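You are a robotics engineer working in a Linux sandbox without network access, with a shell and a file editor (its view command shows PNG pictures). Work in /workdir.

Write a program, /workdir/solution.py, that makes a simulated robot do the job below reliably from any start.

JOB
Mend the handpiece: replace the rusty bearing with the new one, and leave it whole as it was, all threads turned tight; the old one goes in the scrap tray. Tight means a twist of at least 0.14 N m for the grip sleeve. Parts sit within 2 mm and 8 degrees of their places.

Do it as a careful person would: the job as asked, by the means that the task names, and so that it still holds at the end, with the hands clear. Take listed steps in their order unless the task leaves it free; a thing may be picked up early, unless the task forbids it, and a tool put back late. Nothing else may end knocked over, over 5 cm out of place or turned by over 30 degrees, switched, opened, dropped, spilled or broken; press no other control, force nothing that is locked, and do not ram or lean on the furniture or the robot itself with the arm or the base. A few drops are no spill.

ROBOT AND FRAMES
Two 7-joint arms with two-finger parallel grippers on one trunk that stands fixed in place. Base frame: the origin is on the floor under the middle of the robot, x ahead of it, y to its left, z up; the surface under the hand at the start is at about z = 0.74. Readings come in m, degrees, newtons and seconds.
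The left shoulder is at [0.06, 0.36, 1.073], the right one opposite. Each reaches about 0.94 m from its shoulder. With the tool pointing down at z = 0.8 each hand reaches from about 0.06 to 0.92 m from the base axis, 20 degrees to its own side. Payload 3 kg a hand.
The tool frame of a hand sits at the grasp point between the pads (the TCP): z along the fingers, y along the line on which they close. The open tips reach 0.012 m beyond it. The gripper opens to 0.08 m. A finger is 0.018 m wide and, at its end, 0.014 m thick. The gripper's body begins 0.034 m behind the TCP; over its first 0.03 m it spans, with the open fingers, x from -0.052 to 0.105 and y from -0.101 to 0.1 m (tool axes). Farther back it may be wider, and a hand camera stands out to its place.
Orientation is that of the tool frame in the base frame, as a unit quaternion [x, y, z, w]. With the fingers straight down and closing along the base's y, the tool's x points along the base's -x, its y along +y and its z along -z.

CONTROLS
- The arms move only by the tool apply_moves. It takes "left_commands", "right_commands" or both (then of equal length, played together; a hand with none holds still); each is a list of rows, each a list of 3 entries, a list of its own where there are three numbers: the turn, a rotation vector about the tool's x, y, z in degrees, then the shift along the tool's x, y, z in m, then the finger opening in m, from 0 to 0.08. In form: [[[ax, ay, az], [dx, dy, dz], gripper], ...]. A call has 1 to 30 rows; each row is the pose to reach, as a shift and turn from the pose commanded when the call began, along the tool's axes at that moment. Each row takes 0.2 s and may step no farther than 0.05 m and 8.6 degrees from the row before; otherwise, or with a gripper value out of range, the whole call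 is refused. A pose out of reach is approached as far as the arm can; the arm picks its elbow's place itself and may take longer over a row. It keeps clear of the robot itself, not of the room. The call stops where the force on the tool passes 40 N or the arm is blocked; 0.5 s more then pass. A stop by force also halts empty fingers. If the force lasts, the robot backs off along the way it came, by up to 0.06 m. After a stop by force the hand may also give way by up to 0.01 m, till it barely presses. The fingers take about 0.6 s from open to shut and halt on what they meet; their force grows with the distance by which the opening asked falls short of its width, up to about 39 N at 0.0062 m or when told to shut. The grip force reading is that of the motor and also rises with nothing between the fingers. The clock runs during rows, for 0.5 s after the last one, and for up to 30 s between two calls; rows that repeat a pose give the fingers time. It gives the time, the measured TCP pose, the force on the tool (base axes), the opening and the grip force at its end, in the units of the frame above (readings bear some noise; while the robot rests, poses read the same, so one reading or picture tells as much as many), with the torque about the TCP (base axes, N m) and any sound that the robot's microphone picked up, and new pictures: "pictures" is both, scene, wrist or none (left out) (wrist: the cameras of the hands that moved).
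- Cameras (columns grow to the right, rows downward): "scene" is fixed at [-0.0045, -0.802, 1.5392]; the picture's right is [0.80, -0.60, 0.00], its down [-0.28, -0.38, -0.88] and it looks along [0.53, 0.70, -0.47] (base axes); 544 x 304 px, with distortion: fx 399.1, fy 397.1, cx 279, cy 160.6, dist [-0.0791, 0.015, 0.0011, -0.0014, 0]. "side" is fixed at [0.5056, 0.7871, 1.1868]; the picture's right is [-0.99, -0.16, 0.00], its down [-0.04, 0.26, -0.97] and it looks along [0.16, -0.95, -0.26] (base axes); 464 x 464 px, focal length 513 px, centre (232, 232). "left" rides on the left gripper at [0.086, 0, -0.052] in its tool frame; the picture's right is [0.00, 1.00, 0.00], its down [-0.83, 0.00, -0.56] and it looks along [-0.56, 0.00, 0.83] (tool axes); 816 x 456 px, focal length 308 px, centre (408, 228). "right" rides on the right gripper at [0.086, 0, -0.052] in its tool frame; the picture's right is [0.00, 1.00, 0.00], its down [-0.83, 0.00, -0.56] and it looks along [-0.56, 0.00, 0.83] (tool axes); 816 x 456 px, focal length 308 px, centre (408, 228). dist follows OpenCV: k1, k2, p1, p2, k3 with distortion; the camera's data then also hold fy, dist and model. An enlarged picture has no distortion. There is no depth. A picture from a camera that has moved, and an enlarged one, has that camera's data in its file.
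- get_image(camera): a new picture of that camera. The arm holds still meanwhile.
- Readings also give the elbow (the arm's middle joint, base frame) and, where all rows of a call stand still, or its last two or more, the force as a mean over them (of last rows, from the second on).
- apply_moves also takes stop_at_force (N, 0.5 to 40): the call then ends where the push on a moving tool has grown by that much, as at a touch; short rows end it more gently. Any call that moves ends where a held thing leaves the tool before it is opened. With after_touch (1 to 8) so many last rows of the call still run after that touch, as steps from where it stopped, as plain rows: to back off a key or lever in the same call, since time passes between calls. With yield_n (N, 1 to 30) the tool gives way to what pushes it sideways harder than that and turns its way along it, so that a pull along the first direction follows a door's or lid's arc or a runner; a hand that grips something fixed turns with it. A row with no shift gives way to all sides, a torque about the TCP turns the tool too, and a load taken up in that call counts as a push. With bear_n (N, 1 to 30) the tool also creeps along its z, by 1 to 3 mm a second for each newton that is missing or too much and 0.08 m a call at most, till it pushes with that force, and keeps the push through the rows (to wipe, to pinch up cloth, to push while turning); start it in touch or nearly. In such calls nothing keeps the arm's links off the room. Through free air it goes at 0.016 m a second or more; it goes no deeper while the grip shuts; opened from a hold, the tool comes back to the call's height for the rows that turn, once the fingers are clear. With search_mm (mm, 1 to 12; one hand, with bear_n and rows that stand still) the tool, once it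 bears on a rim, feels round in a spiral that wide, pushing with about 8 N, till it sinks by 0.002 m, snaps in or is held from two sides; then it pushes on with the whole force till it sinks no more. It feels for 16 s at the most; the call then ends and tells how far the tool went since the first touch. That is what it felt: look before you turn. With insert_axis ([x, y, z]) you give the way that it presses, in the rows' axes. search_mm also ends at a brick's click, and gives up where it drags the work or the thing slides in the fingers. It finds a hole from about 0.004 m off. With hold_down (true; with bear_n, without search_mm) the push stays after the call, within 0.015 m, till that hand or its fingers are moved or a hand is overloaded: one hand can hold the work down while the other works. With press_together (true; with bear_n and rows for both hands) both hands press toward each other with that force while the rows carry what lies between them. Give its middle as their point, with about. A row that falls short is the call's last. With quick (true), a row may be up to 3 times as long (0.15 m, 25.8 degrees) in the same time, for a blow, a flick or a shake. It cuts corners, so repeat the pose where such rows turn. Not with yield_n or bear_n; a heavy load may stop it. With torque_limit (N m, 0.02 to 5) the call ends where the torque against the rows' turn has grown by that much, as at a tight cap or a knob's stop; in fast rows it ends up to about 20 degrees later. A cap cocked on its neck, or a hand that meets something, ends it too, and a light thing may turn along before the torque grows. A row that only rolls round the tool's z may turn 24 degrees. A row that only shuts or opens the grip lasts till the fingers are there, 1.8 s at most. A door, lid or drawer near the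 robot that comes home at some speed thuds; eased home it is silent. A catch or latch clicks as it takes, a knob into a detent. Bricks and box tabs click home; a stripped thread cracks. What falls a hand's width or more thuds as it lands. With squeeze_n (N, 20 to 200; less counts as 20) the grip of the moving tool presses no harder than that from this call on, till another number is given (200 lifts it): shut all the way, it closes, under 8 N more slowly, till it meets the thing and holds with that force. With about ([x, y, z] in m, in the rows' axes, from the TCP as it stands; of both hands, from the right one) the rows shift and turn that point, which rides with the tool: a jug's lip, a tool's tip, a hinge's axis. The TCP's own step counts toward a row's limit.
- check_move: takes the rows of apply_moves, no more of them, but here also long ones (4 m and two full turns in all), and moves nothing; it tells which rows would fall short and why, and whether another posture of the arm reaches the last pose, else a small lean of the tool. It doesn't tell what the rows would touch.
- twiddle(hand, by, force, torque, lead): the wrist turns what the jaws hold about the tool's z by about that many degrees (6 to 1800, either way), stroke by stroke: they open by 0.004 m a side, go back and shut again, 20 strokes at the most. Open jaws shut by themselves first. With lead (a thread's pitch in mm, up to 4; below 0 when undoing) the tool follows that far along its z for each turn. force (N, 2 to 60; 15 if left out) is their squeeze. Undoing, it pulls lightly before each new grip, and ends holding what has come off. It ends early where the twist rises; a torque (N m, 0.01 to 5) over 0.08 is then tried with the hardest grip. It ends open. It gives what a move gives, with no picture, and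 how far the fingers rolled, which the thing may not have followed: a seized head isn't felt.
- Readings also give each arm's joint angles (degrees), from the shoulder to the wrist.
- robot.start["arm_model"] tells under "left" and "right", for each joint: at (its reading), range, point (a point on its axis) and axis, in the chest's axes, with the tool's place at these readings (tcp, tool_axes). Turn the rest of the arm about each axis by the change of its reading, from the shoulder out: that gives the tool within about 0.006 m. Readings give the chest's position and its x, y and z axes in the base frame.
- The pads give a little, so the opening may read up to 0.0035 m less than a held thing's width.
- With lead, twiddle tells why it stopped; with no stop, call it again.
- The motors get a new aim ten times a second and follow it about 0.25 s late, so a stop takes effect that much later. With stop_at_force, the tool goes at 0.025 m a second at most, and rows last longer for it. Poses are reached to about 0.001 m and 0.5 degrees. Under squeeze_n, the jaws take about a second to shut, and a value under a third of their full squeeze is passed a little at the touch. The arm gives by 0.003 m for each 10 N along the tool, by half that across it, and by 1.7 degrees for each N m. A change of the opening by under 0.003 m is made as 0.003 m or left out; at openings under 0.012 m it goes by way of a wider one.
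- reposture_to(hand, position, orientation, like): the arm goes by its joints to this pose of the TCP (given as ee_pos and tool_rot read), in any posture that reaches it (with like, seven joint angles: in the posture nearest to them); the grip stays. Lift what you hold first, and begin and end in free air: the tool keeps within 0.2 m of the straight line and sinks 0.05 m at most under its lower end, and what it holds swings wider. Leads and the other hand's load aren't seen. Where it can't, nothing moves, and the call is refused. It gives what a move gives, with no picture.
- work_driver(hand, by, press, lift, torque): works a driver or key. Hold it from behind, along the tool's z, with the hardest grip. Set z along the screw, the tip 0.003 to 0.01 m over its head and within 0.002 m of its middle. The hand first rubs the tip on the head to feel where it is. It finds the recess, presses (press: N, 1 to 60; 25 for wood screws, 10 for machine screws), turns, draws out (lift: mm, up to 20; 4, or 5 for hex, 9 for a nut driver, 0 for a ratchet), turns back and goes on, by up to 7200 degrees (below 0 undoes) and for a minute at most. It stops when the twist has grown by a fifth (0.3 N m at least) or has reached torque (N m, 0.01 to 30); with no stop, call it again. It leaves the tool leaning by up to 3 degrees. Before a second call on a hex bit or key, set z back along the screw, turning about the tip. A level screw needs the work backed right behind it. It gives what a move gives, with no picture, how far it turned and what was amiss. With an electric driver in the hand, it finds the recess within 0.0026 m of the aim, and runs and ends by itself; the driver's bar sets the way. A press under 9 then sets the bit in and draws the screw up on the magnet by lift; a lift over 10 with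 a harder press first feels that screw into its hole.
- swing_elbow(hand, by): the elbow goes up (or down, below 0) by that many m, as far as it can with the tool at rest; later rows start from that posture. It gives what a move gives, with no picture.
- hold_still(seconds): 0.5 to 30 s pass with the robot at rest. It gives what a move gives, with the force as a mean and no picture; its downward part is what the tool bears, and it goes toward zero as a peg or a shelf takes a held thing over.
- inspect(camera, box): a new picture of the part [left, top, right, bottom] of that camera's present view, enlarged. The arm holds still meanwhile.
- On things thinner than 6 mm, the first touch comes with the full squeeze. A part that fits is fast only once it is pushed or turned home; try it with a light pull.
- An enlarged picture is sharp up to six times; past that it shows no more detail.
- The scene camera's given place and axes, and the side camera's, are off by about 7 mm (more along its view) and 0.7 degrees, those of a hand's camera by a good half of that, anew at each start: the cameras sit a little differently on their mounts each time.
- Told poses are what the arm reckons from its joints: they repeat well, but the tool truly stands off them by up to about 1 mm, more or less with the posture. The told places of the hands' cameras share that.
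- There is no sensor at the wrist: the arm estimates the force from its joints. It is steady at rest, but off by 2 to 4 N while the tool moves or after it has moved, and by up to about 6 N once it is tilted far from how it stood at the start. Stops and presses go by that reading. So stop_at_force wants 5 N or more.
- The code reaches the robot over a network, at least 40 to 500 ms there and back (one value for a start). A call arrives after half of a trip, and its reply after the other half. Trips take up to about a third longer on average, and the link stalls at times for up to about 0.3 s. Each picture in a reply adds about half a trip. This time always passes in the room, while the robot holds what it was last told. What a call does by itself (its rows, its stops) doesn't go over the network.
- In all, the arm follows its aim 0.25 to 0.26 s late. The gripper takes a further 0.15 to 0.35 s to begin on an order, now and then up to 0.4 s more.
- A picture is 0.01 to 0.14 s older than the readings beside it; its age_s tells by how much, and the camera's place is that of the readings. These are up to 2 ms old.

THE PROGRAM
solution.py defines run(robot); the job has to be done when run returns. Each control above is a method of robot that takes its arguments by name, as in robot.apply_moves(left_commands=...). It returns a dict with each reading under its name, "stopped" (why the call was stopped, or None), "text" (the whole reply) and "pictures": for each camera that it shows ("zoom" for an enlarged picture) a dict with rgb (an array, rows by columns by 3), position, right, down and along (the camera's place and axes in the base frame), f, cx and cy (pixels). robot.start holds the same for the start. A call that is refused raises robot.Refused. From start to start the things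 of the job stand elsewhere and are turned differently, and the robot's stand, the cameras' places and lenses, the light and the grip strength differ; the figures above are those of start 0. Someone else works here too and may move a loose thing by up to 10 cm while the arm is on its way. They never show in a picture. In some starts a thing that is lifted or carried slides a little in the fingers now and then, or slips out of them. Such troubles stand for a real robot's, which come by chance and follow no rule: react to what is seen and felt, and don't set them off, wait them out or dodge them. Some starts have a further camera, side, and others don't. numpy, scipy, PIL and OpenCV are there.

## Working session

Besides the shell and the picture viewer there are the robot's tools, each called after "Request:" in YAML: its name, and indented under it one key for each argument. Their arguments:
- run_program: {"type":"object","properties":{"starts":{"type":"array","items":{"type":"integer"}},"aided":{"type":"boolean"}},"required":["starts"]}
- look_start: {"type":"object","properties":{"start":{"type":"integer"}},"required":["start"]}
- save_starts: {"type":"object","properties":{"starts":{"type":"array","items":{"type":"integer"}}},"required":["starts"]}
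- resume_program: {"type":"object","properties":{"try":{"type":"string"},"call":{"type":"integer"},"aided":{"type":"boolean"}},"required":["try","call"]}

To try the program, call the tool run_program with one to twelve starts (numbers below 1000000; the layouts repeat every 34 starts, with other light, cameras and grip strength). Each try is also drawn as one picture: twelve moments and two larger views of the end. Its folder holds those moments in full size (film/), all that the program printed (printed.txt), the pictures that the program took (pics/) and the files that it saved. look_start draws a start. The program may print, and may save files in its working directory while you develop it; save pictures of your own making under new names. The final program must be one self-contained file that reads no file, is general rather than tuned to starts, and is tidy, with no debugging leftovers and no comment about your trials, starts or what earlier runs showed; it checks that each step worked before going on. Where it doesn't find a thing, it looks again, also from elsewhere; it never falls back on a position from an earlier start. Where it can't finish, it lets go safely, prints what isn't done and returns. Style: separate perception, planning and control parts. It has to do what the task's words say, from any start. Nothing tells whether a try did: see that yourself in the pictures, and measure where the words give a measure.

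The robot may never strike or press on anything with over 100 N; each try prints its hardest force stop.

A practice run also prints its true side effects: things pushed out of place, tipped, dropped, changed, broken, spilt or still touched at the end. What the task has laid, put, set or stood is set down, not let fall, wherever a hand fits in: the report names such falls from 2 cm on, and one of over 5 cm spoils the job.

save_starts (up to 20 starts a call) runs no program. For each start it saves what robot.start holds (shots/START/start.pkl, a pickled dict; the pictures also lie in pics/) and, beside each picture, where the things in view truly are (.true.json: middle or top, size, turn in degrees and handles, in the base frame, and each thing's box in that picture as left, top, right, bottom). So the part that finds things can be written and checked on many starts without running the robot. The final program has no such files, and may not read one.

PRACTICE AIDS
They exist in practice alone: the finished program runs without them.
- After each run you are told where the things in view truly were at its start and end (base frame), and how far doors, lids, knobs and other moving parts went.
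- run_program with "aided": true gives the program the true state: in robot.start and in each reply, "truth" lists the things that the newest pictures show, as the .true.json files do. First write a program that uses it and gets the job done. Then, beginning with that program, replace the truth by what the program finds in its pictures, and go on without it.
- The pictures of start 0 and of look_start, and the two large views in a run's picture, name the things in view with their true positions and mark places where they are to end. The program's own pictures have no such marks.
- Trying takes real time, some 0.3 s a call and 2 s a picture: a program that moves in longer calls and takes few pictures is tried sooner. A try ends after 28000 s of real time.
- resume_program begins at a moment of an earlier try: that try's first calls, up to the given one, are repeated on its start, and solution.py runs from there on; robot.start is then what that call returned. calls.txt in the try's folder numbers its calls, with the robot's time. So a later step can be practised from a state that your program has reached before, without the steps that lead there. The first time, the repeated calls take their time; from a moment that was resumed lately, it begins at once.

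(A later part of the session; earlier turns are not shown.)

View /workdir/v/a.jpg

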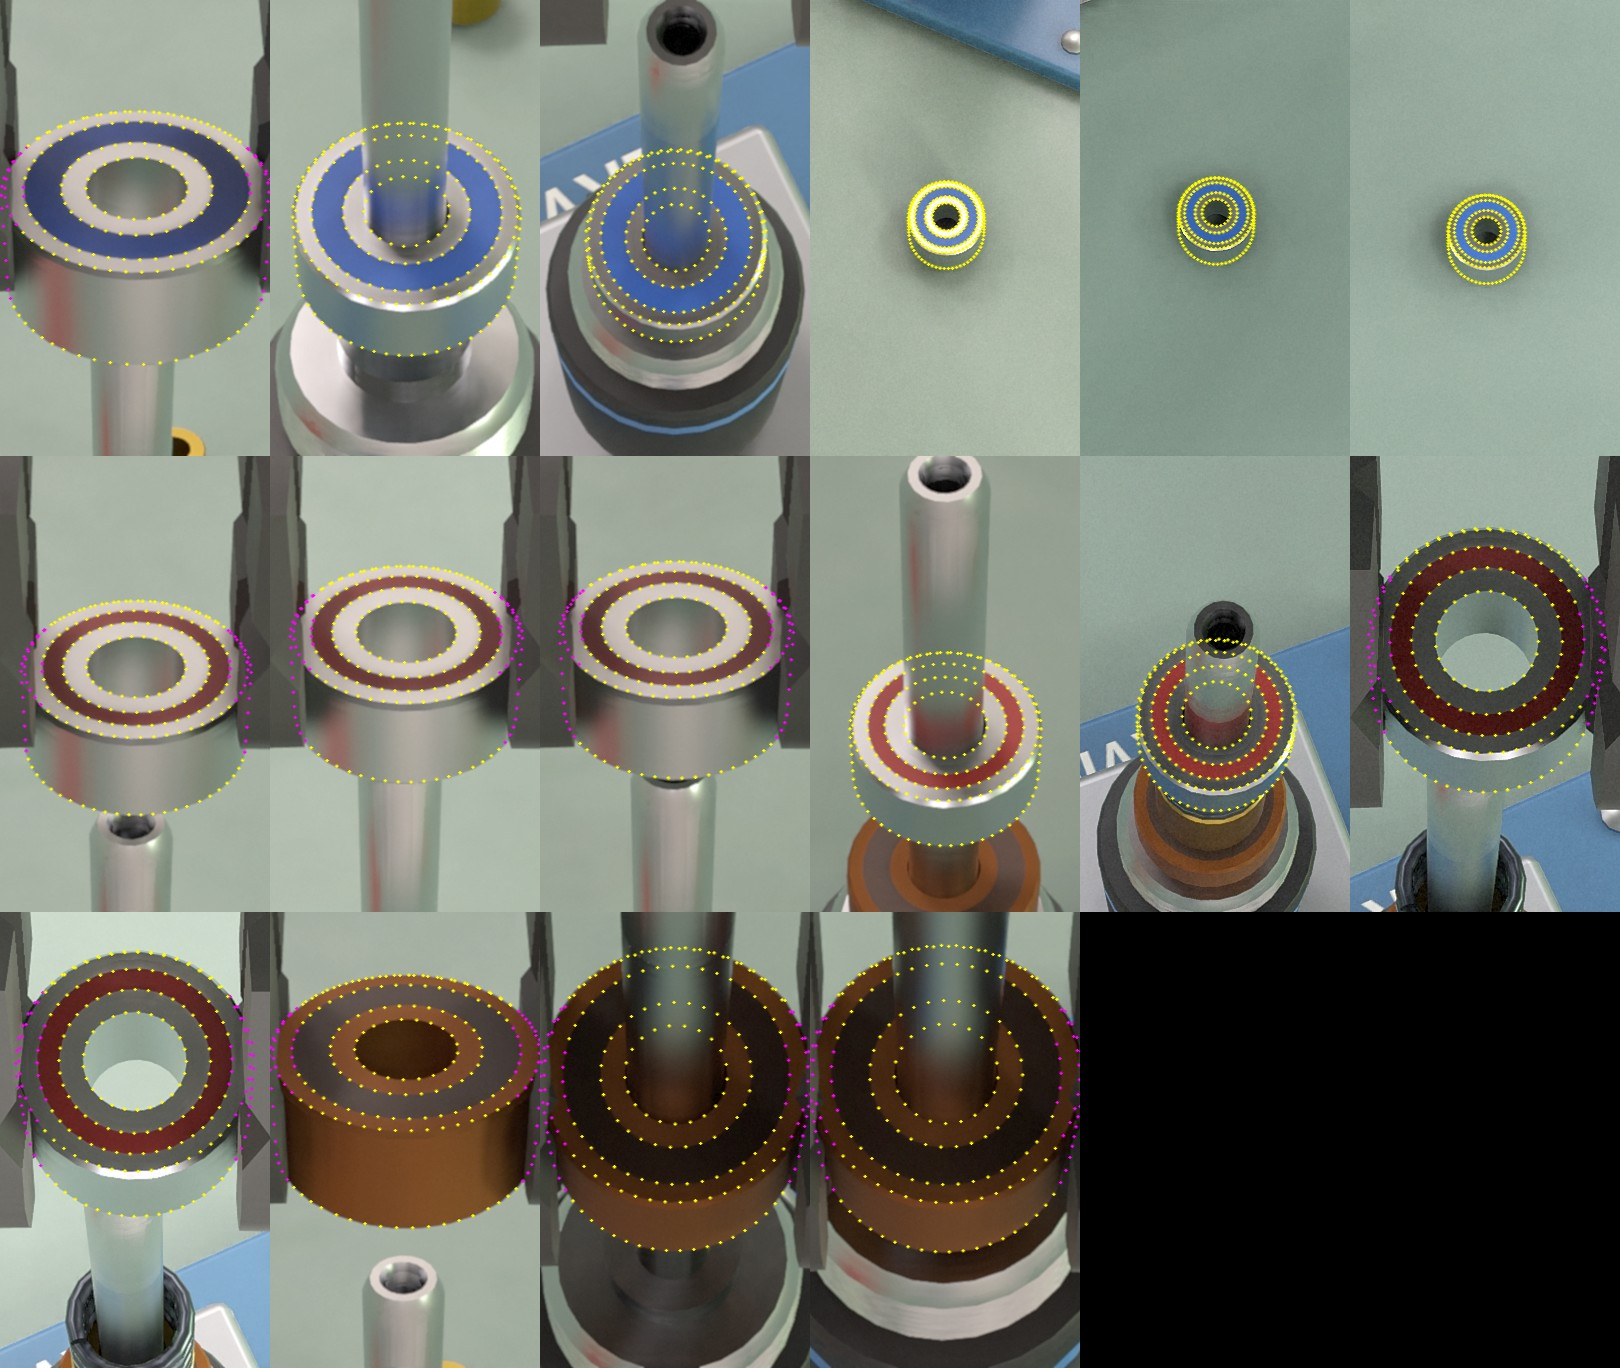

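```bash
cd /workdir; ls; ls dev dev/src; cat dev/src/00_head.py dev/src/10_shapes.py dev/src/20_fit.py
```

```text
dev
last.sh
mont.py
pics
runs
shots
solution.py
start0
v
dev:
base.py
cal1.py
cal2.py
cal3.py
cal4.py
cal5.py
cal6.py
lib.py
mk.sh
mounts.json
src
t.py
t_tear.py

dev/src:
00_head.py
10_shapes.py
20_fit.py
"""Replace the rusty bearing of a handpiece and leave the handpiece whole.

The file has five parts: geometry and the shapes of the things, perception, planning, control,
and the job itself.  Lengths are in metres and angles in degrees unless a name says otherwise.
"""
from dataclasses import dataclass, field
from functools import cached_property

import cv2
import numpy as np
from scipy import ndimage
from scipy.spatial.transform import Rotation

# ======================================================================================
# Geometry
# ======================================================================================

MM = 0.001
UP = np.array([0.0, 0.0, 1.0])
TABLE_Z = 0.74


def unit(v):
    v = np.asarray(v, float)
    return v / np.maximum(np.linalg.norm(v, axis=-1, keepdims=True), 1e-12)


def norm(v):
    return float(np.linalg.norm(v))


def turned(vector):
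    """Rotation matrix of a rotation vector."""
    return Rotation.from_rotvec(vector, degrees=True).as_matrix()


def turn_of(matrix):
    """Rotation vector of a rotation matrix."""
    return Rotation.from_matrix(matrix).as_rotvec(degrees=True)


def angle_between(a, b):
    return float(np.degrees(np.arccos(np.clip(unit(a) @ unit(b), -1, 1))))


def aligning(a, b):
    """The smallest rotation that takes the direction a to the direction b."""
    pivot = np.cross(a, b)
    if norm(pivot) < 1e-9:
        pivot = np.cross(a, [0.3, 0.5, 0.8])
    return turned(unit(pivot) * angle_between(a, b))


def at_height(point, z):
    return np.array([point[0], point[1], z], float)


def heading(vector):
    return float(np.degrees(np.arctan2(vector[1], vector[0])))


def towards(angle):
    return np.array([np.cos(np.radians(angle)), np.sin(np.radians(angle)), 0.0])


def wrapped(angle):
    return (angle + 180.0) % 360.0 - 180.0


def lattice(*axes):
    """All combinations of the given coordinates, one point a row."""
    return np.stack(np.meshgrid(*axes, indexing='ij'), -1).reshape(-1, len(axes)).astype(float)


def span(reach, step):
    """Values from -reach to reach, zero among them."""
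    count = int(round(reach / step))
    return np.arange(-count, count + 1) * step


@dataclass(frozen=True)
class Pose:
    p: np.ndarray
    R: np.ndarray = field(default_factory=lambda: np.eye(3))

    @property
    def axis(self):
        return self.R[:, 2]

    def place(self, points):
        return np.asarray(points, float) @ self.R.T + self.p

    def local(self, points):
        return (np.asarray(points, float) - self.p) @ self.R

    def inverse(self):
        return Pose(-self.p @ self.R, self.R.T)

    def __matmul__(self, other):
        return Pose(self.place(other.p), self.R @ other.R)

    def shifted(self, vector):
        return Pose(self.p + vector, self.R)

    def raised(self, height):
        return self.shifted(height * UP)

    def at_height(self, z):
        return Pose(at_height(self.p, z), self.R)

    def swung(self, rotation, pivot):
        return Pose(pivot + rotation @ (self.p - pivot), rotation @ self.R)


# ======================================================================================
# Shapes
# ======================================================================================

class TurnedShape:
    """A body of revolution about its z axis, with its foot at the origin.

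    All lists hold (radius, height) in mm: `outside` runs up the outside, `bore` down the
    inside, and `rings` are further circles that show as edges.
    """
    CELL = 0.1 * MM

    def __init__(self, outside, bore, rings):
        self.outside = np.array(outside, float) * MM
        self.rings = np.array(rings, float).reshape(-1, 2) * MM
        self.radius, self.length = self.outside.max(0)
        self.middle = UP * self.length / 2
        self.spacing = float(np.clip(self.radius / 9, 0.45 * MM, 1.2 * MM))
        section = np.vstack([self.outside, np.array(bore, float) * MM])
        section[section[:, 0] == 0, 0] = -MM
        solid = np.zeros((int(self.length / self.CELL) + 6, int(self.radius / self.CELL) + 6), np.uint8)
        cv2.fillPoly(solid, [np.rint(section / self.CELL).astype(np.int32) + (0, 2)], 1)
        self.solid = cv2.erode(solid, np.ones((5, 5), np.uint8)) > 0

    def contains(self, points):
        column = (np.hypot(points[..., 0], points[..., 1]) / self.CELL + 0.5).astype(int)
        row = (points[..., 2] / self.CELL + 2.5).astype(int)
        return self.solid[row.clip(0, self.solid.shape[0] - 1), column.clip(0, self.solid.shape[1] - 1)]

    def arc(self, radius, height, start, end):
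        count = int(round(abs(end - start) * radius / self.spacing))
        angles = start + (np.arange(count) + 0.5) / max(count, 1) * (end - start)
        cos, sin = np.cos(angles), np.sin(angles)
        return np.column_stack([radius * cos, radius * sin, height + 0 * cos]), np.column_stack([-sin, cos, 0 * cos])

    def silhouette(self, eye):
        """Lines along the flanks where they turn away from the eye, joined by arcs."""
        bearing, distance = np.arctan2(eye[1], eye[0]), max(np.hypot(eye[0], eye[1]), 1e-6)
        corners = np.vstack([[0, 0], self.outside, [0, self.length]])
        pieces, previous = [], None
        for (r0, h0), (r1, h1) in zip(corners, corners[1:]):
            cosine = (r0 + (r1 - r0) / max(h1 - h0, 1e-9) * (eye[2] - h0)) / distance
            half = np.arccos(np.clip(cosine, -1, 1))
            for sign in (-1, 1):
                if previous is not None:
                    pieces.append(self.arc(r0, h0, bearing + sign * previous, bearing + sign * half))
                if abs(cosine) < 0.99:
                    outward = towards(np.degrees(bearing + sign * half))
                    pieces.append(straight(r0 * outward + h0 * UP, r1 * outward + h1 * UP, 1.3 * self.spacing))
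            previous = half
        return pieces

    def outline(self, eye):
        """Points and tangents of the edges that can be seen from a place."""
        pieces = self.silhouette(eye) + [self.arc(radius, height, 0, 2 * np.pi) for radius, height in self.rings]
        points, tangents = (np.vstack(column) for column in zip(*pieces))
        depths = np.arange(0.6 * MM, min(self.length + 2 * self.radius, 0.04), 0.7 * MM)
        hidden = self.contains(points[:, None] + depths[:, None] * unit(eye - points)[:, None]).any(1)
        return points[~hidden], tangents[~hidden]


class WireShape:
    """A shape given by pieces of edge that are always in sight."""

    def __init__(self, pieces):
        self.points, self.tangents = (np.vstack(column) for column in zip(*pieces))
        self.middle = self.points.mean(0)

    def outline(self, eye):
        return self.points, self.tangents


def straight(start, end, spacing):
    """Points and tangents along a straight edge."""
    count = int(round(norm(end - start) / spacing))
    shares = (np.arange(count)[:, None] + 0.5) / max(count, 1)
    return start + shares * (end - start), np.tile(unit(end - start), (count, 1))


# Edges of one fingertip in the tool frame (mm), with y counted from the face of its pad.
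FINGER_EDGES = np.array([
    [(9.09, 9.52, -5.0), (9.09, 9.48, 9.0)], [(9.09, 14.46, -5.0), (9.09, 14.24, 9.0)],
    [(-6.5, 8.0, -6.18), (9.0, 8.03, -6.18)], [(-6.76, 0.8, -6.5), (-7.16, 8.0, -6.5)],
    [(8.75, 1.0, -5.36), (8.75, 8.3, -5.39)], [(8.75, 1.0, 9.67), (8.75, 14.0, 9.95)]]) * MM
FINGER_BLOCKS = [lattice((-9.3, 9.3), (-0.4, 15), (-6.5, 10)) * MM,
                 np.vstack([lattice((-10, 10), (8, 17), [-6]), lattice((-10, 10), (19, 28), [-30])]) * MM]
CAMERA_MOUNT = Pose(np.array([86.6, 0, -52.4]) * MM,
                    Rotation.from_matrix([[0, -0.8263, -0.5633], [1, 0, 0], [0, -0.5633, 0.8263]]).as_matrix())


def on_both_fingers(points, opening):
    return [(points + (0, opening / 2, 0)) * (1, side, 1) for side in (1, -1)]


def finger_shape(opening):
    return WireShape([straight(*edge, 0.7 * MM) for edges in on_both_fingers(FINGER_EDGES, opening) for edge in edges])


# ======================================================================================
# Perception: fitting shapes to the edges in a picture
# ======================================================================================

class View:
    """A picture, the pose of its camera, and the outlines of what stands in front of the scene."""

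    def __init__(self, picture, mount_error=Pose(np.zeros(3))):
        self.rgb = np.asarray(picture['rgb'], np.float32)
        axes = np.column_stack([picture['right'], picture['down'], picture['along']])
        self.told = Pose(np.asarray(picture['position'], float), Rotation.from_matrix(axes).as_matrix())
        self.camera = self.told @ mount_error
        self.f = float(picture['f'])
        self.centre = np.array([picture['cx'], picture['cy']], float) - 0.5
        self.blind = np.zeros(self.rgb.shape[:2], np.uint8)

    def project(self, points):
        local = self.camera.local(points)
        return self.centre + self.f * local[..., :2] / np.maximum(local[..., 2:], 1e-3)

    def on_level(self, pixels, z):
        """Where the rays through the pixels meet a horizontal plane."""
        slopes = (np.asarray(pixels, float) - self.centre) / self.f
        rays = np.concatenate([slopes, np.ones_like(slopes[..., :1])], -1) @ self.camera.R.T
        return self.camera.p + rays * (z - self.camera.p[2]) / np.minimum(rays[..., 2:], -1e-3)

    def pixels_per_metre(self, point):
        return self.f / max(self.camera.local(point)[2], 0.02)

    def cover(self, corners):
        """Mark the outline of a convex body as hiding what lies behind it."""
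        hull = cv2.convexHull(np.clip(self.project(corners), -9999, 9999).astype(np.int32))
        cv2.fillConvexPoly(self.blind, hull, 1)

    def shows(self, pixels, border=3):
        height, width = self.blind.shape
        u, v = np.moveaxis(np.rint(pixels).astype(int), -1, 0)
        inside = (u >= border) & (u < width - border) & (v >= border) & (v < height - border)
        return inside & (self.blind[v.clip(0, height - 1), u.clip(0, width - 1)] == 0)

    @cached_property
    def smooth(self):
        return cv2.GaussianBlur(self.rgb, (0, 0), 0.8)

    def colours(self, points):
        pixels = self.project(points)
        return sample(self.smooth, pixels[self.shows(pixels)][None])[0] if self.shows(pixels).any() else np.zeros((0, 3))

    @cached_property
    def edges(self):
        """Edge strength and doubled edge angle as a vector field, and the grain of the picture."""
        image = cv2.GaussianBlur(self.rgb, (0, 0), 1.3)
        gu, gv = (cv2.Sobel(image, cv2.CV_32F, *order, scale=1 / 8) for order in ((1, 0), (0, 1)))
        vectors = np.dstack([(gu * gu - gv * gv).sum(2), 2 * (gu * gv).sum(2)])
        power = np.linalg.norm(vectors, axis=2)
        strength = np.sqrt(power)
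        grain = max(float(np.percentile(strength, 40)), 0.25)
        ridge = np.clip(strength - cv2.GaussianBlur(strength, (0, 0), 2.5) * 0.8, 0, None)
        vectors *= (ridge / (ridge + 2.5 * grain) / (power + 1e-6) * (self.blind == 0))[..., None]
        return vectors.astype(np.float32), grain


def sample(image, pixels):
    """Interpolated values of an image at a two-dimensional array of pixels."""
    return cv2.remap(image, np.asarray(pixels, np.float32), None, cv2.INTER_LINEAR, borderMode=cv2.BORDER_CONSTANT)


def projected_outline(shape, pose, view):
    """Points on the visible edges of a shape, their pixels, and the edge normals in the picture."""
    points, tangents = shape.outline(pose.local(view.camera.p))
    points, tangents = pose.place(points), tangents @ pose.R.T
    pixels = view.project(points)
    along = unit(view.project(points + 1e-4 * tangents) - pixels)
    return points, pixels, np.column_stack([-along[:, 1], along[:, 0]])


def search_shape(shape, view, pose, offsets, step, keep=3):
    """The shifts of a pose, out of a lattice of the given step, where its edges match best."""
    points, _, normals = projected_outline(shape, pose, view)
    thinned = slice(None, None, max(1, len(points) // 140))
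    points, normals = points[thinned], normals[thinned]
    wanted = np.column_stack([normals[:, 0] ** 2 - normals[:, 1] ** 2, 2 * normals[:, 0] * normals[:, 1]])
    blur = max(0.45 * step * view.pixels_per_metre(pose.p), 0.6)
    vectors = cv2.GaussianBlur(view.edges[0], (0, 0), blur)
    scores = np.concatenate([(sample(vectors, view.project(points + chunk[:, None])) * wanted).sum(2).mean(1)
                             for chunk in np.array_split(offsets, 1 + len(offsets) // 4000)])
    best = []
    while len(best) < keep and np.isfinite(scores.max()):
        offset = offsets[scores.argmax()]
        best.append(pose.shifted(offset))
        scores[np.linalg.norm(offsets - offset, axis=1) < 3.1 * step] = -np.inf
    return best


def match_edges(view, pixels, normals, reach):
    """For each point: how far along its normal the likeliest edge lies, and how distinct it is."""
    steps = span(reach + 1.5, 0.5)
    lines = pixels[:, None] + steps[:, None] * normals[:, None]
    along = np.column_stack([normals[:, 1], -normals[:, 0]])[:, None]
    profile = sum(sample(view.smooth, lines + shift * along) for shift in (-1.5, 0, 1.5)) / 3
    slope = np.linalg.norm(profile[:, 3:] - profile[:, :-3], axis=2) / 1.5
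    steps = (steps[3:] + steps[:-3]) / 2
    peaks = (slope[:, 1:-1] > slope[:, :-2]) & (slope[:, 1:-1] >= slope[:, 2:])
    distinct = np.clip(slope[:, 1:-1] - 1.5 * view.edges[1], 0, None)
    distinct = distinct / (distinct + 3 * view.edges[1]) * peaks
    best = (distinct * np.exp(-0.5 * (steps[1:-1] / (0.8 * reach)) ** 2)).argmax(1)
    rows = np.arange(len(pixels))
    before, peak, after = (slope[rows, best + k] for k in range(3))
    fraction = np.clip(0.5 * (before - after) / np.minimum(before - 2 * peak + after, -1e-6), -0.5, 0.5)
    return steps[best + 1] + 0.5 * fraction, distinct[rows, best]


@dataclass
class Fit:
    pose: Pose
    support: float      # share of the shape's visible edges that the pictures bear out
    seen: float         # share of the shape's edges that lie in the pictures


def refine_shape(shape, views, pose, shift_sd, turn_sd, basis=np.eye(3), reach=6.0):
    """Slide a shape onto the edges.  The spreads, along the basis, say how freely it may move."""
    spread = np.maximum(np.concatenate([shift_sd, np.radians(turn_sd)]), 1e-7)
    moved, support, seen = np.zeros(6), 0.0, 0.0
    for radius in [max(reach * share, 1.5) for share in (1, 0.8, 0.6, 0.45, 0.3, 0.3, 0.25)]:
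        pivot = pose.place(shape.middle)
        slopes, gaps, weights, total = [], [], [], 0
        for view in views:
            points, pixels, normals = projected_outline(shape, pose, view)
            total += len(points)
            shown = view.shows(pixels)
            if not shown.any():
                continue
            points, pixels, normals = points[shown], pixels[shown], normals[shown]
            gap, weight = match_edges(view, pixels, normals, radius)
            motions = [axis + 0 * points for axis in basis.T] + [np.cross(axis, points - pivot) for axis in basis.T]
            slopes.append(np.column_stack([((view.project(points + 1e-5 * motion) - pixels) * normals).sum(1) / 1e-5
                                           for motion in motions]))
            gaps.append(gap)
            weights.append(weight)
        if sum(map(len, gaps)) < 12:
            return Fit(pose, 0.0, 0.0)
        slope, gap, weight = np.vstack(slopes) * spread, np.concatenate(gaps), np.concatenate(weights)
        step = np.zeros(6)
        for _ in range(4):
            trust = 0.25 * weight / (1 + ((gap - slope @ step) / (0.4 * radius)) ** 2) ** 2
            step = np.linalg.solve(slope.T @ (slope * trust[:, None]) + np.eye(6), slope.T @ (trust * gap) - moved)
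        moved += step
        support = float(np.mean(np.minimum(1.6 * weight, 1) * np.exp(-0.5 * (gap - slope @ step) ** 2)))
        seen = len(gap) / total
        step = step * spread
        pose = pose.swung(turned(np.degrees(basis @ step[3:])), pivot).shifted(basis @ step[:3])
    return Fit(pose, support, seen)


def locate_shape(shape, view, guesses, offsets, step, shift_sd, turn_sd=(0, 0, 0), basis=np.eye(3), keep=3):
    """Search round each guess, refine the best matches, and return the best fit."""
    fits = []
    for guess in guesses:
        reach = float(np.clip(1.2 * step * view.pixels_per_metre(guess.p), 3, 14))
        fits += [refine_shape(shape, [view], pose, shift_sd, turn_sd, basis, reach)
                 for pose in search_shape(shape, view, guess, offsets, step, keep)]
    return max(fits, key=lambda fit: fit.support * min(1.0, 0.5 + fit.seen))
```

```bash
cd /workdir; cat dev/lib.py dev/cal6.py dev/base.py dev/mk.sh; cat last.sh mont.py
```

```text
import glob, json, pickle, os
_d = os.path.dirname(os.path.abspath(__file__))
exec(compile(''.join(open(f).read() for f in sorted(glob.glob(_d + '/src/*.py'))), 'sol', 'exec'))
np.set_printoptions(precision=3, suppress=True, linewidth=170)
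def load(name):
    j = json.load(open(name + '.json')); j['rgb'] = cv2.imread(name + '.png')[:, :, ::-1]; return j
def tru(j, name):
    for t in j.get('truth') or []:
        if t['name'].startswith(name) and 'centre' in t: return t
def overlay(view, items, label='', gamma=0.7, up=1):
    im = ((view.rgb / 255) ** gamma * 255).astype(np.uint8)[:, :, ::-1].copy()
    if up != 1: im = cv2.resize(im, None, fx=up, fy=up, interpolation=cv2.INTER_CUBIC)
    for shape, pose in items:
        _, px, _ = projected_outline(shape, pose, view)
        for (u, v), ok in zip((px + 0.5) * up - 0.5, view.shows(px)):
            if abs(u) < 5000 and abs(v) < 5000: cv2.circle(im, (int(round(u * 16)), int(round(v * 16))), 16, (0, 255, 255) if ok else (255, 0, 255), -1, cv2.LINE_AA, 4)
    im = im[::-1, ::-1].copy(); cv2.putText(im, label, (5, 18), 0, 0.6, (0, 0, 255), 2); return im
def sheet(ims, cols, out='/workdir/v/a.jpg', scale=1.0, crop=None):
    if crop: ims = [i[:, i.shape[1] // 2 - crop // 2:i.shape[1] // 2 + crop // 2] for i in ims]
    ims = ims + [ims[0] * 0] * (-len(ims) % cols)
    im = np.vstack([np.hstack(ims[i:i + cols]) for i in range(0, len(ims), cols)])
    cv2.imwrite(out, cv2.resize(im, None, fx=scale, fy=scale, interpolation=cv2.INTER_AREA), [1, 90])
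from scipy.spatial import cKDTree
def bundle(build, x0, sd, iters=8, radii=(6, 5, 4, 3, 2, 2, 1.5, 1.5)):
    """build(x) -> list of (view, mount, shape, pose). Gauss-Newton on edge matches."""
    x = np.array(x0, float); x0 = x.copy(); sd = np.array(sd, float)
    def outl(item):
        v, m, s, p = item; v.camera = v.told @ m; return projected_outline(s, p, v)[1:]
    for r in radii[:iters]:
        M = []
        for it in build(x):
            px, n = outl(it); ok = it[0].shows(px); px, n = px[ok], n[ok]
            g, w = match_edges(it[0], px, n, r); M.append((px, n, g, w))
        def res(x):
            o = []
            for it, (px, n, g, w) in zip(build(x), M):
                q, m = outl(it)
                k = cKDTree(np.c_[q, 6 * (m[:, 0]**2 - m[:, 1]**2), 12 * m[:, 0] * m[:, 1]]).query(np.c_[px, 6 * (n[:, 0]**2 - n[:, 1]**2), 12 * n[:, 0] * n[:, 1]])[1]
                mm = m[k] * np.sign((m[k] * n).sum(1))[:, None]
                o.append(((q[k] - px) * unit(n + mm)).sum(1))
            return np.concatenate(o)
        g = np.concatenate([m[2] for m in M]); w = np.concatenate([m[3] for m in M])
        J = np.zeros((len(g), len(x)))
        for i in np.nonzero(sd)[0]:
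            h = 0.02; d = np.eye(len(x))[i] * h; c = (res(x + d) - res(x - d)) / (2 * h); c[np.abs(c) > 60] = 0; J[:, i] = c * sd[i]
        st = np.zeros(len(x)); mv = (x - x0) / np.maximum(sd, 1e-9)
        for _ in range(4):
            t = 0.25 * w / (1 + ((g - J @ st) / (0.4 * r)) ** 2) ** 2
            st = np.linalg.solve(J.T @ (J * t[:, None]) + np.eye(len(x)), J.T @ (t * g) - mv)
        x = x + st * sd
    e = g - J @ st
    for it in build(x): outl(it)
    return x, np.mean(np.minimum(1.6 * w, 1) * np.exp(-0.5 * e ** 2)), np.median(np.abs(e))
def mount(x): return Pose(np.array(x[:3]) * MM, turned(x[3:6]))
def told_mount(st, side):
    s = pickle.load(open(f'/workdir/shots/{st}/start.pkl', 'rb'))
    return Pose(np.array(s[side + '_ee_pos']), Rotation.from_quat(s[side + '_tool_rot']).as_matrix()).inverse() @ View(s['pictures'][side]).told
_E = {}
def err_of(st, side):
    if (st, side) not in _E:
        s = pickle.load(open(f'/workdir/shots/{st}/start.pkl', 'rb')); v = View(s['pictures'][side])
        f = locate_shape(finger_shape(s[side + '_width']), v, [v.told @ CAMERA_MOUNT.inverse()], lattice(span(.008,.0007),span(.008,.0007),span(.011,.001)) @ v.told.R.T, .0007, [.003]*3, [.2]*3)
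        _E[st, side] = CAMERA_MOUNT.inverse() @ f.pose.inverse() @ v.told
    return _E[st, side]
def dview(name):
    st = int(name.split('start')[1].split('/')[0]); j = load('/workdir/runs/' + name); side = 'right' if st % 34 in (1, 28) else 'left'
    v = View(j, err_of(st, side)); v.E = err_of(st, side); v.tool = v.told @ CAMERA_MOUNT.inverse(); v.j = j
    for b in FINGER_BLOCKS:
        for c in on_both_fingers(b, j['width']): v.cover(v.tool.place(c))
    return v
from lib import *
import sys
def bearing(c): 
    R,h,ch,so,si,b,rim=c; return TurnedShape([(R-ch,0),(R,ch),(R,h-ch),(R-ch,h)],[(b,h),(b,0)],[(so,h),(si,h),(b,h),(rim,h)])
def spacer(c): R,h,b,rim=c; return TurnedShape([(R,0),(R,h)],[(b,h),(b,0)],[(b,h),(rim,h)])
def spring(c): R,h,w,b=c; return TurnedShape([(R-w,0),(R-.3*w,.3*w),(R,w),(R,h-w),(R-.3*w,h-.3*w),(R-w,h)],[(b,h-w),(b,w)],[(b,h-w)])
def sleeve(c): return TurnedShape([(c[0],0),(c[0],c[1]),(c[2],c[3]),(c[4],c[3]),(c[4],c[5])],[(c[6],c[5]),(c[6],40),(11,10),(11,0)],[(c[2],c[3]),(c[4],c[3]),(c[4],c[5]),(c[6],c[5])])
def bur(c): return TurnedShape([(c[0]-.4,0),(c[0],.5),(c[0],c[1]),(c[2],c[3]),(c[2],c[4]),(c[5],c[6]),(c[7],c[8])],[(0,c[8]),(0,0)],[(c[0],c[9])])
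J={'new':(bearing,[8.5,7,.3,7.3,4.95,3.25,8.3],[0,.2,.2,.3,.3,.3,.2],'bearing',['023_start16/new_held','023_start16/new_on','023_start16/new_seated','026_start1/bearing_far','026_start8/bearing_far','026_start0/bearing_far']),
'red':(bearing,[7.5,6,.3,6.35,4.85,3.25,7.3],[0,.2,.2,.3,.3,.3,.2],'red',['023_start16/red_held','023_start16/red_over','024_start16/red_over','024_start16/red_on','018_start0/red_seat','019_start0/red_held','019_start6/red_held']),
'rusty':(bearing,[8.5,7,.3,7.3,4.95,3.25,8.3],[0,.2,.2,.3,.3,.3,.2],'rusty',['023_start16/rusty_held','023_start16/rusty_up','023_start16/rusty_grip']),
'spacer':(spacer,[6,12,3.35,5.9],[0,.2,.3,.2],'brass',['023_start16/spacer_held','023_start16/spacer_over','023_start16/spacer_on','019_start0/spacer_held','019_start6/spacer_held']),
'spring':(spring,[6,10,.7,4.5],[0,.4,.2,.3],'prel',['023_start16/spring_held','023_start16/spring_over','023_start16/spring_on','019_start0/spring_held','019_start6/spring_held']),
'sleeve':(sleeve,[13.5,22,11.5,48,9,54,7.9],[.1,2,.2,.5,.3,.0,.3],'grip',['018_start0/sleeve_seat','018_start0/sleeve_held','018_start0/sleeve_parked','018_start0/cone_held','024_start16/sleeve_over','024_start16/sleeve_tw1','025_start16/cone_in']),
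'bur':(bur,[1.175,34,3,35.5,42.5,2.2,46,.8,48,30.5],[.1,1,.2,1,1,.3,1,.3,0,1],'grind',['018_start0/bur_seat','018_start0/bur_held','018_start0/bur_parked','018_start0/bur_block','025_start16/bur_out','025_start16/bur_blk','026_start1/cal_94_30','026_start8/cal_94_-180'])}
ims=[]
for name in sys.argv[1:]:
    mk,c0,sd,tn,files=J[name]; V=[dview(f) for f in files]; P=[];V2=[]
    for v,f in zip(V,files):
        t=tru(v.j,tn)
        if not t: print('no truth',f); continue
        g=Pose(np.array(t['centre'])-mk(c0).middle)
        P.append(locate_shape(mk(c0),v,[g],lattice(span(.002,.0004),span(.002,.0004),span(.001,.001)),.0004,[.001]*3,[1.5,1.5,0]).pose); V2.append(v)
    n=len(c0)
    def build(x):
        s=mk(x[:n]); return [(v,v.E,s,p.swung(turned([*x[n+5*i+3:n+5*i+5],0]),p.place(s.middle)).shifted(x[n+5*i:n+5*i+3]*MM)) for i,(v,p) in enumerate(zip(V2,P))]
    x,s,e=bundle(build,c0+[0]*5*len(P),sd+[.7,.7,.7,1,1]*len(P),radii=(7,5,4,3,2,2,1.5,1.5)); print(name,x[:n].round(2).tolist(),'%.2f %.2f'%(s,e))
    for v,m,s,p in build(x):
        f=refine_shape(s,[v],p,[.003]*3,[3,3,0]); c=f.pose.place(s.middle)
        print('   ',(c-tru(v.j,tn)['centre'])*1e3,'tilt %.1f/%d sup %.2f'%(angle_between(f.pose.axis,UP),tru(v.j,tn)['tilt'],f.support),'tool',v.tool.local(c)*1e3)
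        o=overlay(v,[(s,f.pose)]); u=int(np.clip(815-v.project(c)[0],135,680)); ims.append(o[:,u-135:u+135])
sheet(ims,6 if len(ims)<19 else 7,scale=1 if len(ims)<19 else .85)
import numpy as np, cv2, json
from scipy.spatial.transform import Rotation as Rot
np.set_printoptions(precision=4, suppress=True, linewidth=160)
CAM = np.array([0.086, 0, -0.052])
UP = np.array([0, 0, 1.0])
CT = np.array([[0, 1, 0], [-0.8263, 0, -0.5633], [-0.5633, 0, 0.8263]]).T

def tool(az, tilt=0.0):
    a = np.radians(az)
    x = np.array([np.cos(a), np.sin(a), 0]); z = -UP
    return np.column_stack([x, np.cross(z, x), z]) @ Rot.from_euler('y', tilt, degrees=True).as_matrix()
def rv(R): return Rot.from_matrix(R).as_rotvec(degrees=True)
def rm(v): return Rot.from_rotvec(v, degrees=True).as_matrix()
def heard(r): return ''.join(l[7:] for l in r['text'].split('\n') if 'heard' in l)

class Hand:
    def __init__(s, robot, side):
        s.robot, s.side = robot, side
        s.take(robot.start); s.grip = min(s.w, 0.08) if s.r[side + '_grasp_force'] < 5 else 0.0; s.reset()
    def reset(s):
        s.ap, s.aR = s.p.copy(), s.R.copy(); s.vp = s.vr = 1.0
    def take(s, r):
        s.r = r; k = s.side
        s.p = np.array(r[k + '_ee_pos']); s.R = Rot.from_quat(r[k + '_tool_rot']).as_matrix()
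        s.F = np.array(r[k + '_wrist_force']); s.T = np.array(r[k + '_wrist_torque']); s.w = r[k + '_width']
        s.q = np.array(r[k + '_joint angles'])
        return r
    def show(s, tag=''):
        r = s.r
        extra = [l for l in r['text'].split('\n') if not l.startswith(('left_', 'right_', 'chest', 'time_s', 'left joints', 'right joints', 'stops so far')) and l != r['stopped']]
        print(f"[{tag}] t={r['time_s']} p={s.p} F={s.F} T={s.T} w={s.w} g={r[s.side+'_grasp_force']} q7={s.q[6]} stop={(r['stopped'] or '')[:70]}", extra or '')
    def play(s, poses, free=True, **kw):
        rows = [[list(rv(s.aR.T @ R)), list(s.aR.T @ (p - s.ap)), s.grip] for p, R in poses]
        r = s.take(s.robot.apply_moves(**{s.side + '_commands': rows}, **kw))
        p, R = poses[-1]
        if r['stopped'] or 'out of reach' in r['text'] or 'bear_n' in kw or 'yield_n' in kw:
            if r['stopped'] and 'as far along' in r['stopped'] and 'bear_n' not in kw and np.linalg.norm(p - s.ap) > 1e-4 and np.linalg.norm(rv(s.aR.T @ R)) < 1:
                d = (p - s.ap) / np.linalg.norm(p - s.ap); s.ap = s.ap + d * (d @ (s.p - s.ap)); s.vp += 0.5
            else: s.reset()
            return r
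        s.vp += (np.linalg.norm(p - s.ap) / 0.1) ** 2 * (s.vr + 0.05) + 0.02; s.vr += 0.02
        s.ap, s.aR = np.array(p), R
        if free:
            g = s.vp / (s.vp + 1); s.ap = s.ap + g * (s.p - s.ap); s.vp *= 1 - g
            g = s.vr / (s.vr + 1); s.aR = s.aR @ rm(g * rv(s.aR.T @ s.R)); s.vr *= 1 - g
        return r
    def go(s, p=None, R=None, grip=None, step=0.03, astep=8.0, hold=0, **kw):
        p = s.ap if p is None else np.array(p, float); R = s.aR if R is None else R
        if grip is not None: s.grip = grip
        while True:
            d = p - s.ap; v = rv(s.aR.T @ R)
            n = int(max(1, np.ceil(np.linalg.norm(d) / step), np.ceil(np.linalg.norm(v) / astep)))
            m = min(n, 30 - hold)
            poses = [(s.ap + d * i / n, s.aR @ rm(v * i / n)) for i in range(1, m + 1)]
            r = s.play(poses + [poses[-1]] * hold, **kw)
            if m == n or r['stopped']: return r
    def fine(s, p, R, tol=0.0003, n=10):
        p = np.array(p, float); s.go(p, R)
        for i in range(n):
            e = p - s.p
            if np.linalg.norm(e[:2]) < tol and abs(e[2]) < 0.0006: break
            w = np.array([np.cos(2.4 * i), np.sin(2.4 * i), 2.0]) * 0.001
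            s.play([(p + w, R), (p, R), (p, R)])
        return i
    def jaws(s, w, n=4, **kw):
        s.grip = w
        return s.play([(s.ap, s.aR)] * n, free=w > 0, **kw)
    def look_at(s, target, cam_pos):
        al = np.array(target) - cam_pos; al /= np.linalg.norm(al)
        right = -np.cross(al, UP); right /= np.linalg.norm(right)
        R = np.column_stack([right, np.cross(al, right), al]) @ CT.T
        return np.array(cam_pos) - R @ CAM, R
    def campic(s):
        return s.robot.get_image(camera=s.side)['pictures'][s.side]
    def zoom(s, P, size, name):
        v = (s.R @ CT).T @ (np.array(P) - s.p - s.R @ CAM)
        u, v, d = 408 + 308.3 * v[0] / v[2], 228 + 308.3 * v[1] / v[2], v[2]
        h = max(38, 308.3 * size / d / 2); w = h * 816 / 456
        u = np.clip(u, w, 816 - w); v = np.clip(v, h, 456 - h)
        r = s.robot.inspect(camera=s.side, box=[int(u - w), int(v - h), int(u + w), int(v + h)])
        save(name, r['pictures']['zoom'], r.get('truth'), s.w); return r

def save(name, p, truth=None, w=None):
    cv2.imwrite(name + '.png', p['rgb'][:, :, ::-1])
    json.dump({**{k: np.asarray(v).tolist() for k, v in p.items() if k != 'rgb'}, 'truth': truth, 'width': w}, open(name + '.json', 'w'))

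def truth(r, names=None):
    for x in r.get('truth') or []:
        if 'centre' in x and (names is None or any(n in x['name'] for n in names)):
            print('   ', x['name'], x['centre'], 'yaw', x['yaw'], 'tilt', x['tilt'], x['foot_top_z'])

def ring_tcp(c, zb, az, t, ahead=0.001, clear=0.0008):
    R = tool(az, t); a = np.radians(az)
    corner = np.array([c[0] - ahead * np.cos(a), c[1] - ahead * np.sin(a), zb + clear])
    return corner - R @ np.array([-0.009, 0, 0.012]), R

def profile(L, d, n, until=None):
    z0 = L.p[2]; o = []
    for i in range(n):
        L.go(L.ap + [0, 0, d], free=False, hold=1)
        o.append('%.1f:%.0f,%.0f,%.0f%s' % (L.p[2] * 1000, L.F[0], L.F[1], L.F[2], heard(L.r)))
        if L.r['stopped'] or (until and until(L)): break
    print('  ', ' '.join(o), L.w, L.r['stopped'])
    return not L.r['stopped']

def tr(L, P, name, tag='t'):
    r = L.zoom(P, 0.03, tag)
    for x in r.get('truth') or []:
        if name in x['name'] and 'centre' in x: return np.array(x['centre']), x['tilt']
    return None, None
Z = lambda z: np.array([0, 0, z])

def wring(L, P, R, z1, per=0.005, amp=60, until=None, log=None):
    """vertical-axis twisting strokes about the axis through P while the aim moves to height z1"""
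    tilted = abs(R[2, 2]) < 0.99
    n = int(np.ceil(2 * amp / (8 if tilted else 20)))
    p0 = np.array([P[0], P[1], 0.0]); arm = P[2]
    a = 0.0; z = L.ap[2]; sg = 1; first = True
    while abs(z1 - z) > 1e-5:
        poses = []
        for k in range(max(1, 30 // n)):
            dz = np.clip(z1 - z, -per, per)
            if abs(dz) < 1e-5: break
            for i in range(1, n + 1):
                Q = rm([0, 0, a + (sg * amp - a) * i / n])
                poses.append((p0 + Q @ arm + Z(z + dz * i / n), Q @ R))
            a = sg * amp; z += dz; sg = -sg
            if k >= 1: break
        L.play(poses, free=False)
        if log is not None: log.append('%.1f/%.1f:%.0f,%.0f,%.0f' % (L.p[2] * 1e3, z * 1e3, *L.F))
        if L.r['stopped'] or (until and until(L)): break
    m = int(np.ceil(abs(a) / (8 if tilted else 20)))
    if m and not L.r['stopped']:
        L.play([(p0 + rm([0, 0, a * (1 - i / m)]) @ arm + Z(z), rm([0, 0, a * (1 - i / m)]) @ R) for i in range(1, m + 1)], free=False)
    if log is not None: log.append('end %.1f:%.0f,%.0f,%.0f w %.4f %s' % (L.p[2] * 1e3, *L.F, L.w, L.r['stopped'] or ''))
#!/bin/bash
cat /workdir/dev/base.py /dev/stdin > /workdir/solution.py
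#!/bin/bash
R=$(ls -d /workdir/runs/* | tail -1); echo $R; cat $R/printed.txt | cut -c1-${1:-220}
import sys
from PIL import Image, ImageDraw
# usage: mont.py out cols [rot] files...
out=sys.argv[1]; cols=int(sys.argv[2]); fs=sys.argv[3:]
rot=0; sc=1.0
while fs[0].startswith('-'):
    if fs[0]=='-r': rot=180
    if fs[0].startswith('-s'): sc=float(fs[0][2:])
    fs=fs[1:]
ims=[Image.open(f).convert('RGB').rotate(rot) for f in fs]
ims=[i.resize((int(i.width*sc),int(i.height*sc)),Image.LANCZOS) for i in ims]
w=max(i.width for i in ims); h=max(i.height for i in ims)
W=Image.new('RGB',(w*cols,h*((len(ims)+cols-1)//cols)))
for k,(i,f) in enumerate(zip(ims,fs)):
    ImageDraw.Draw(i).text((4,4),f.split('/')[-1],fill='yellow')
    W.paste(i,((k%cols)*w,(k//cols)*h))
W.save(out,quality=92)
```

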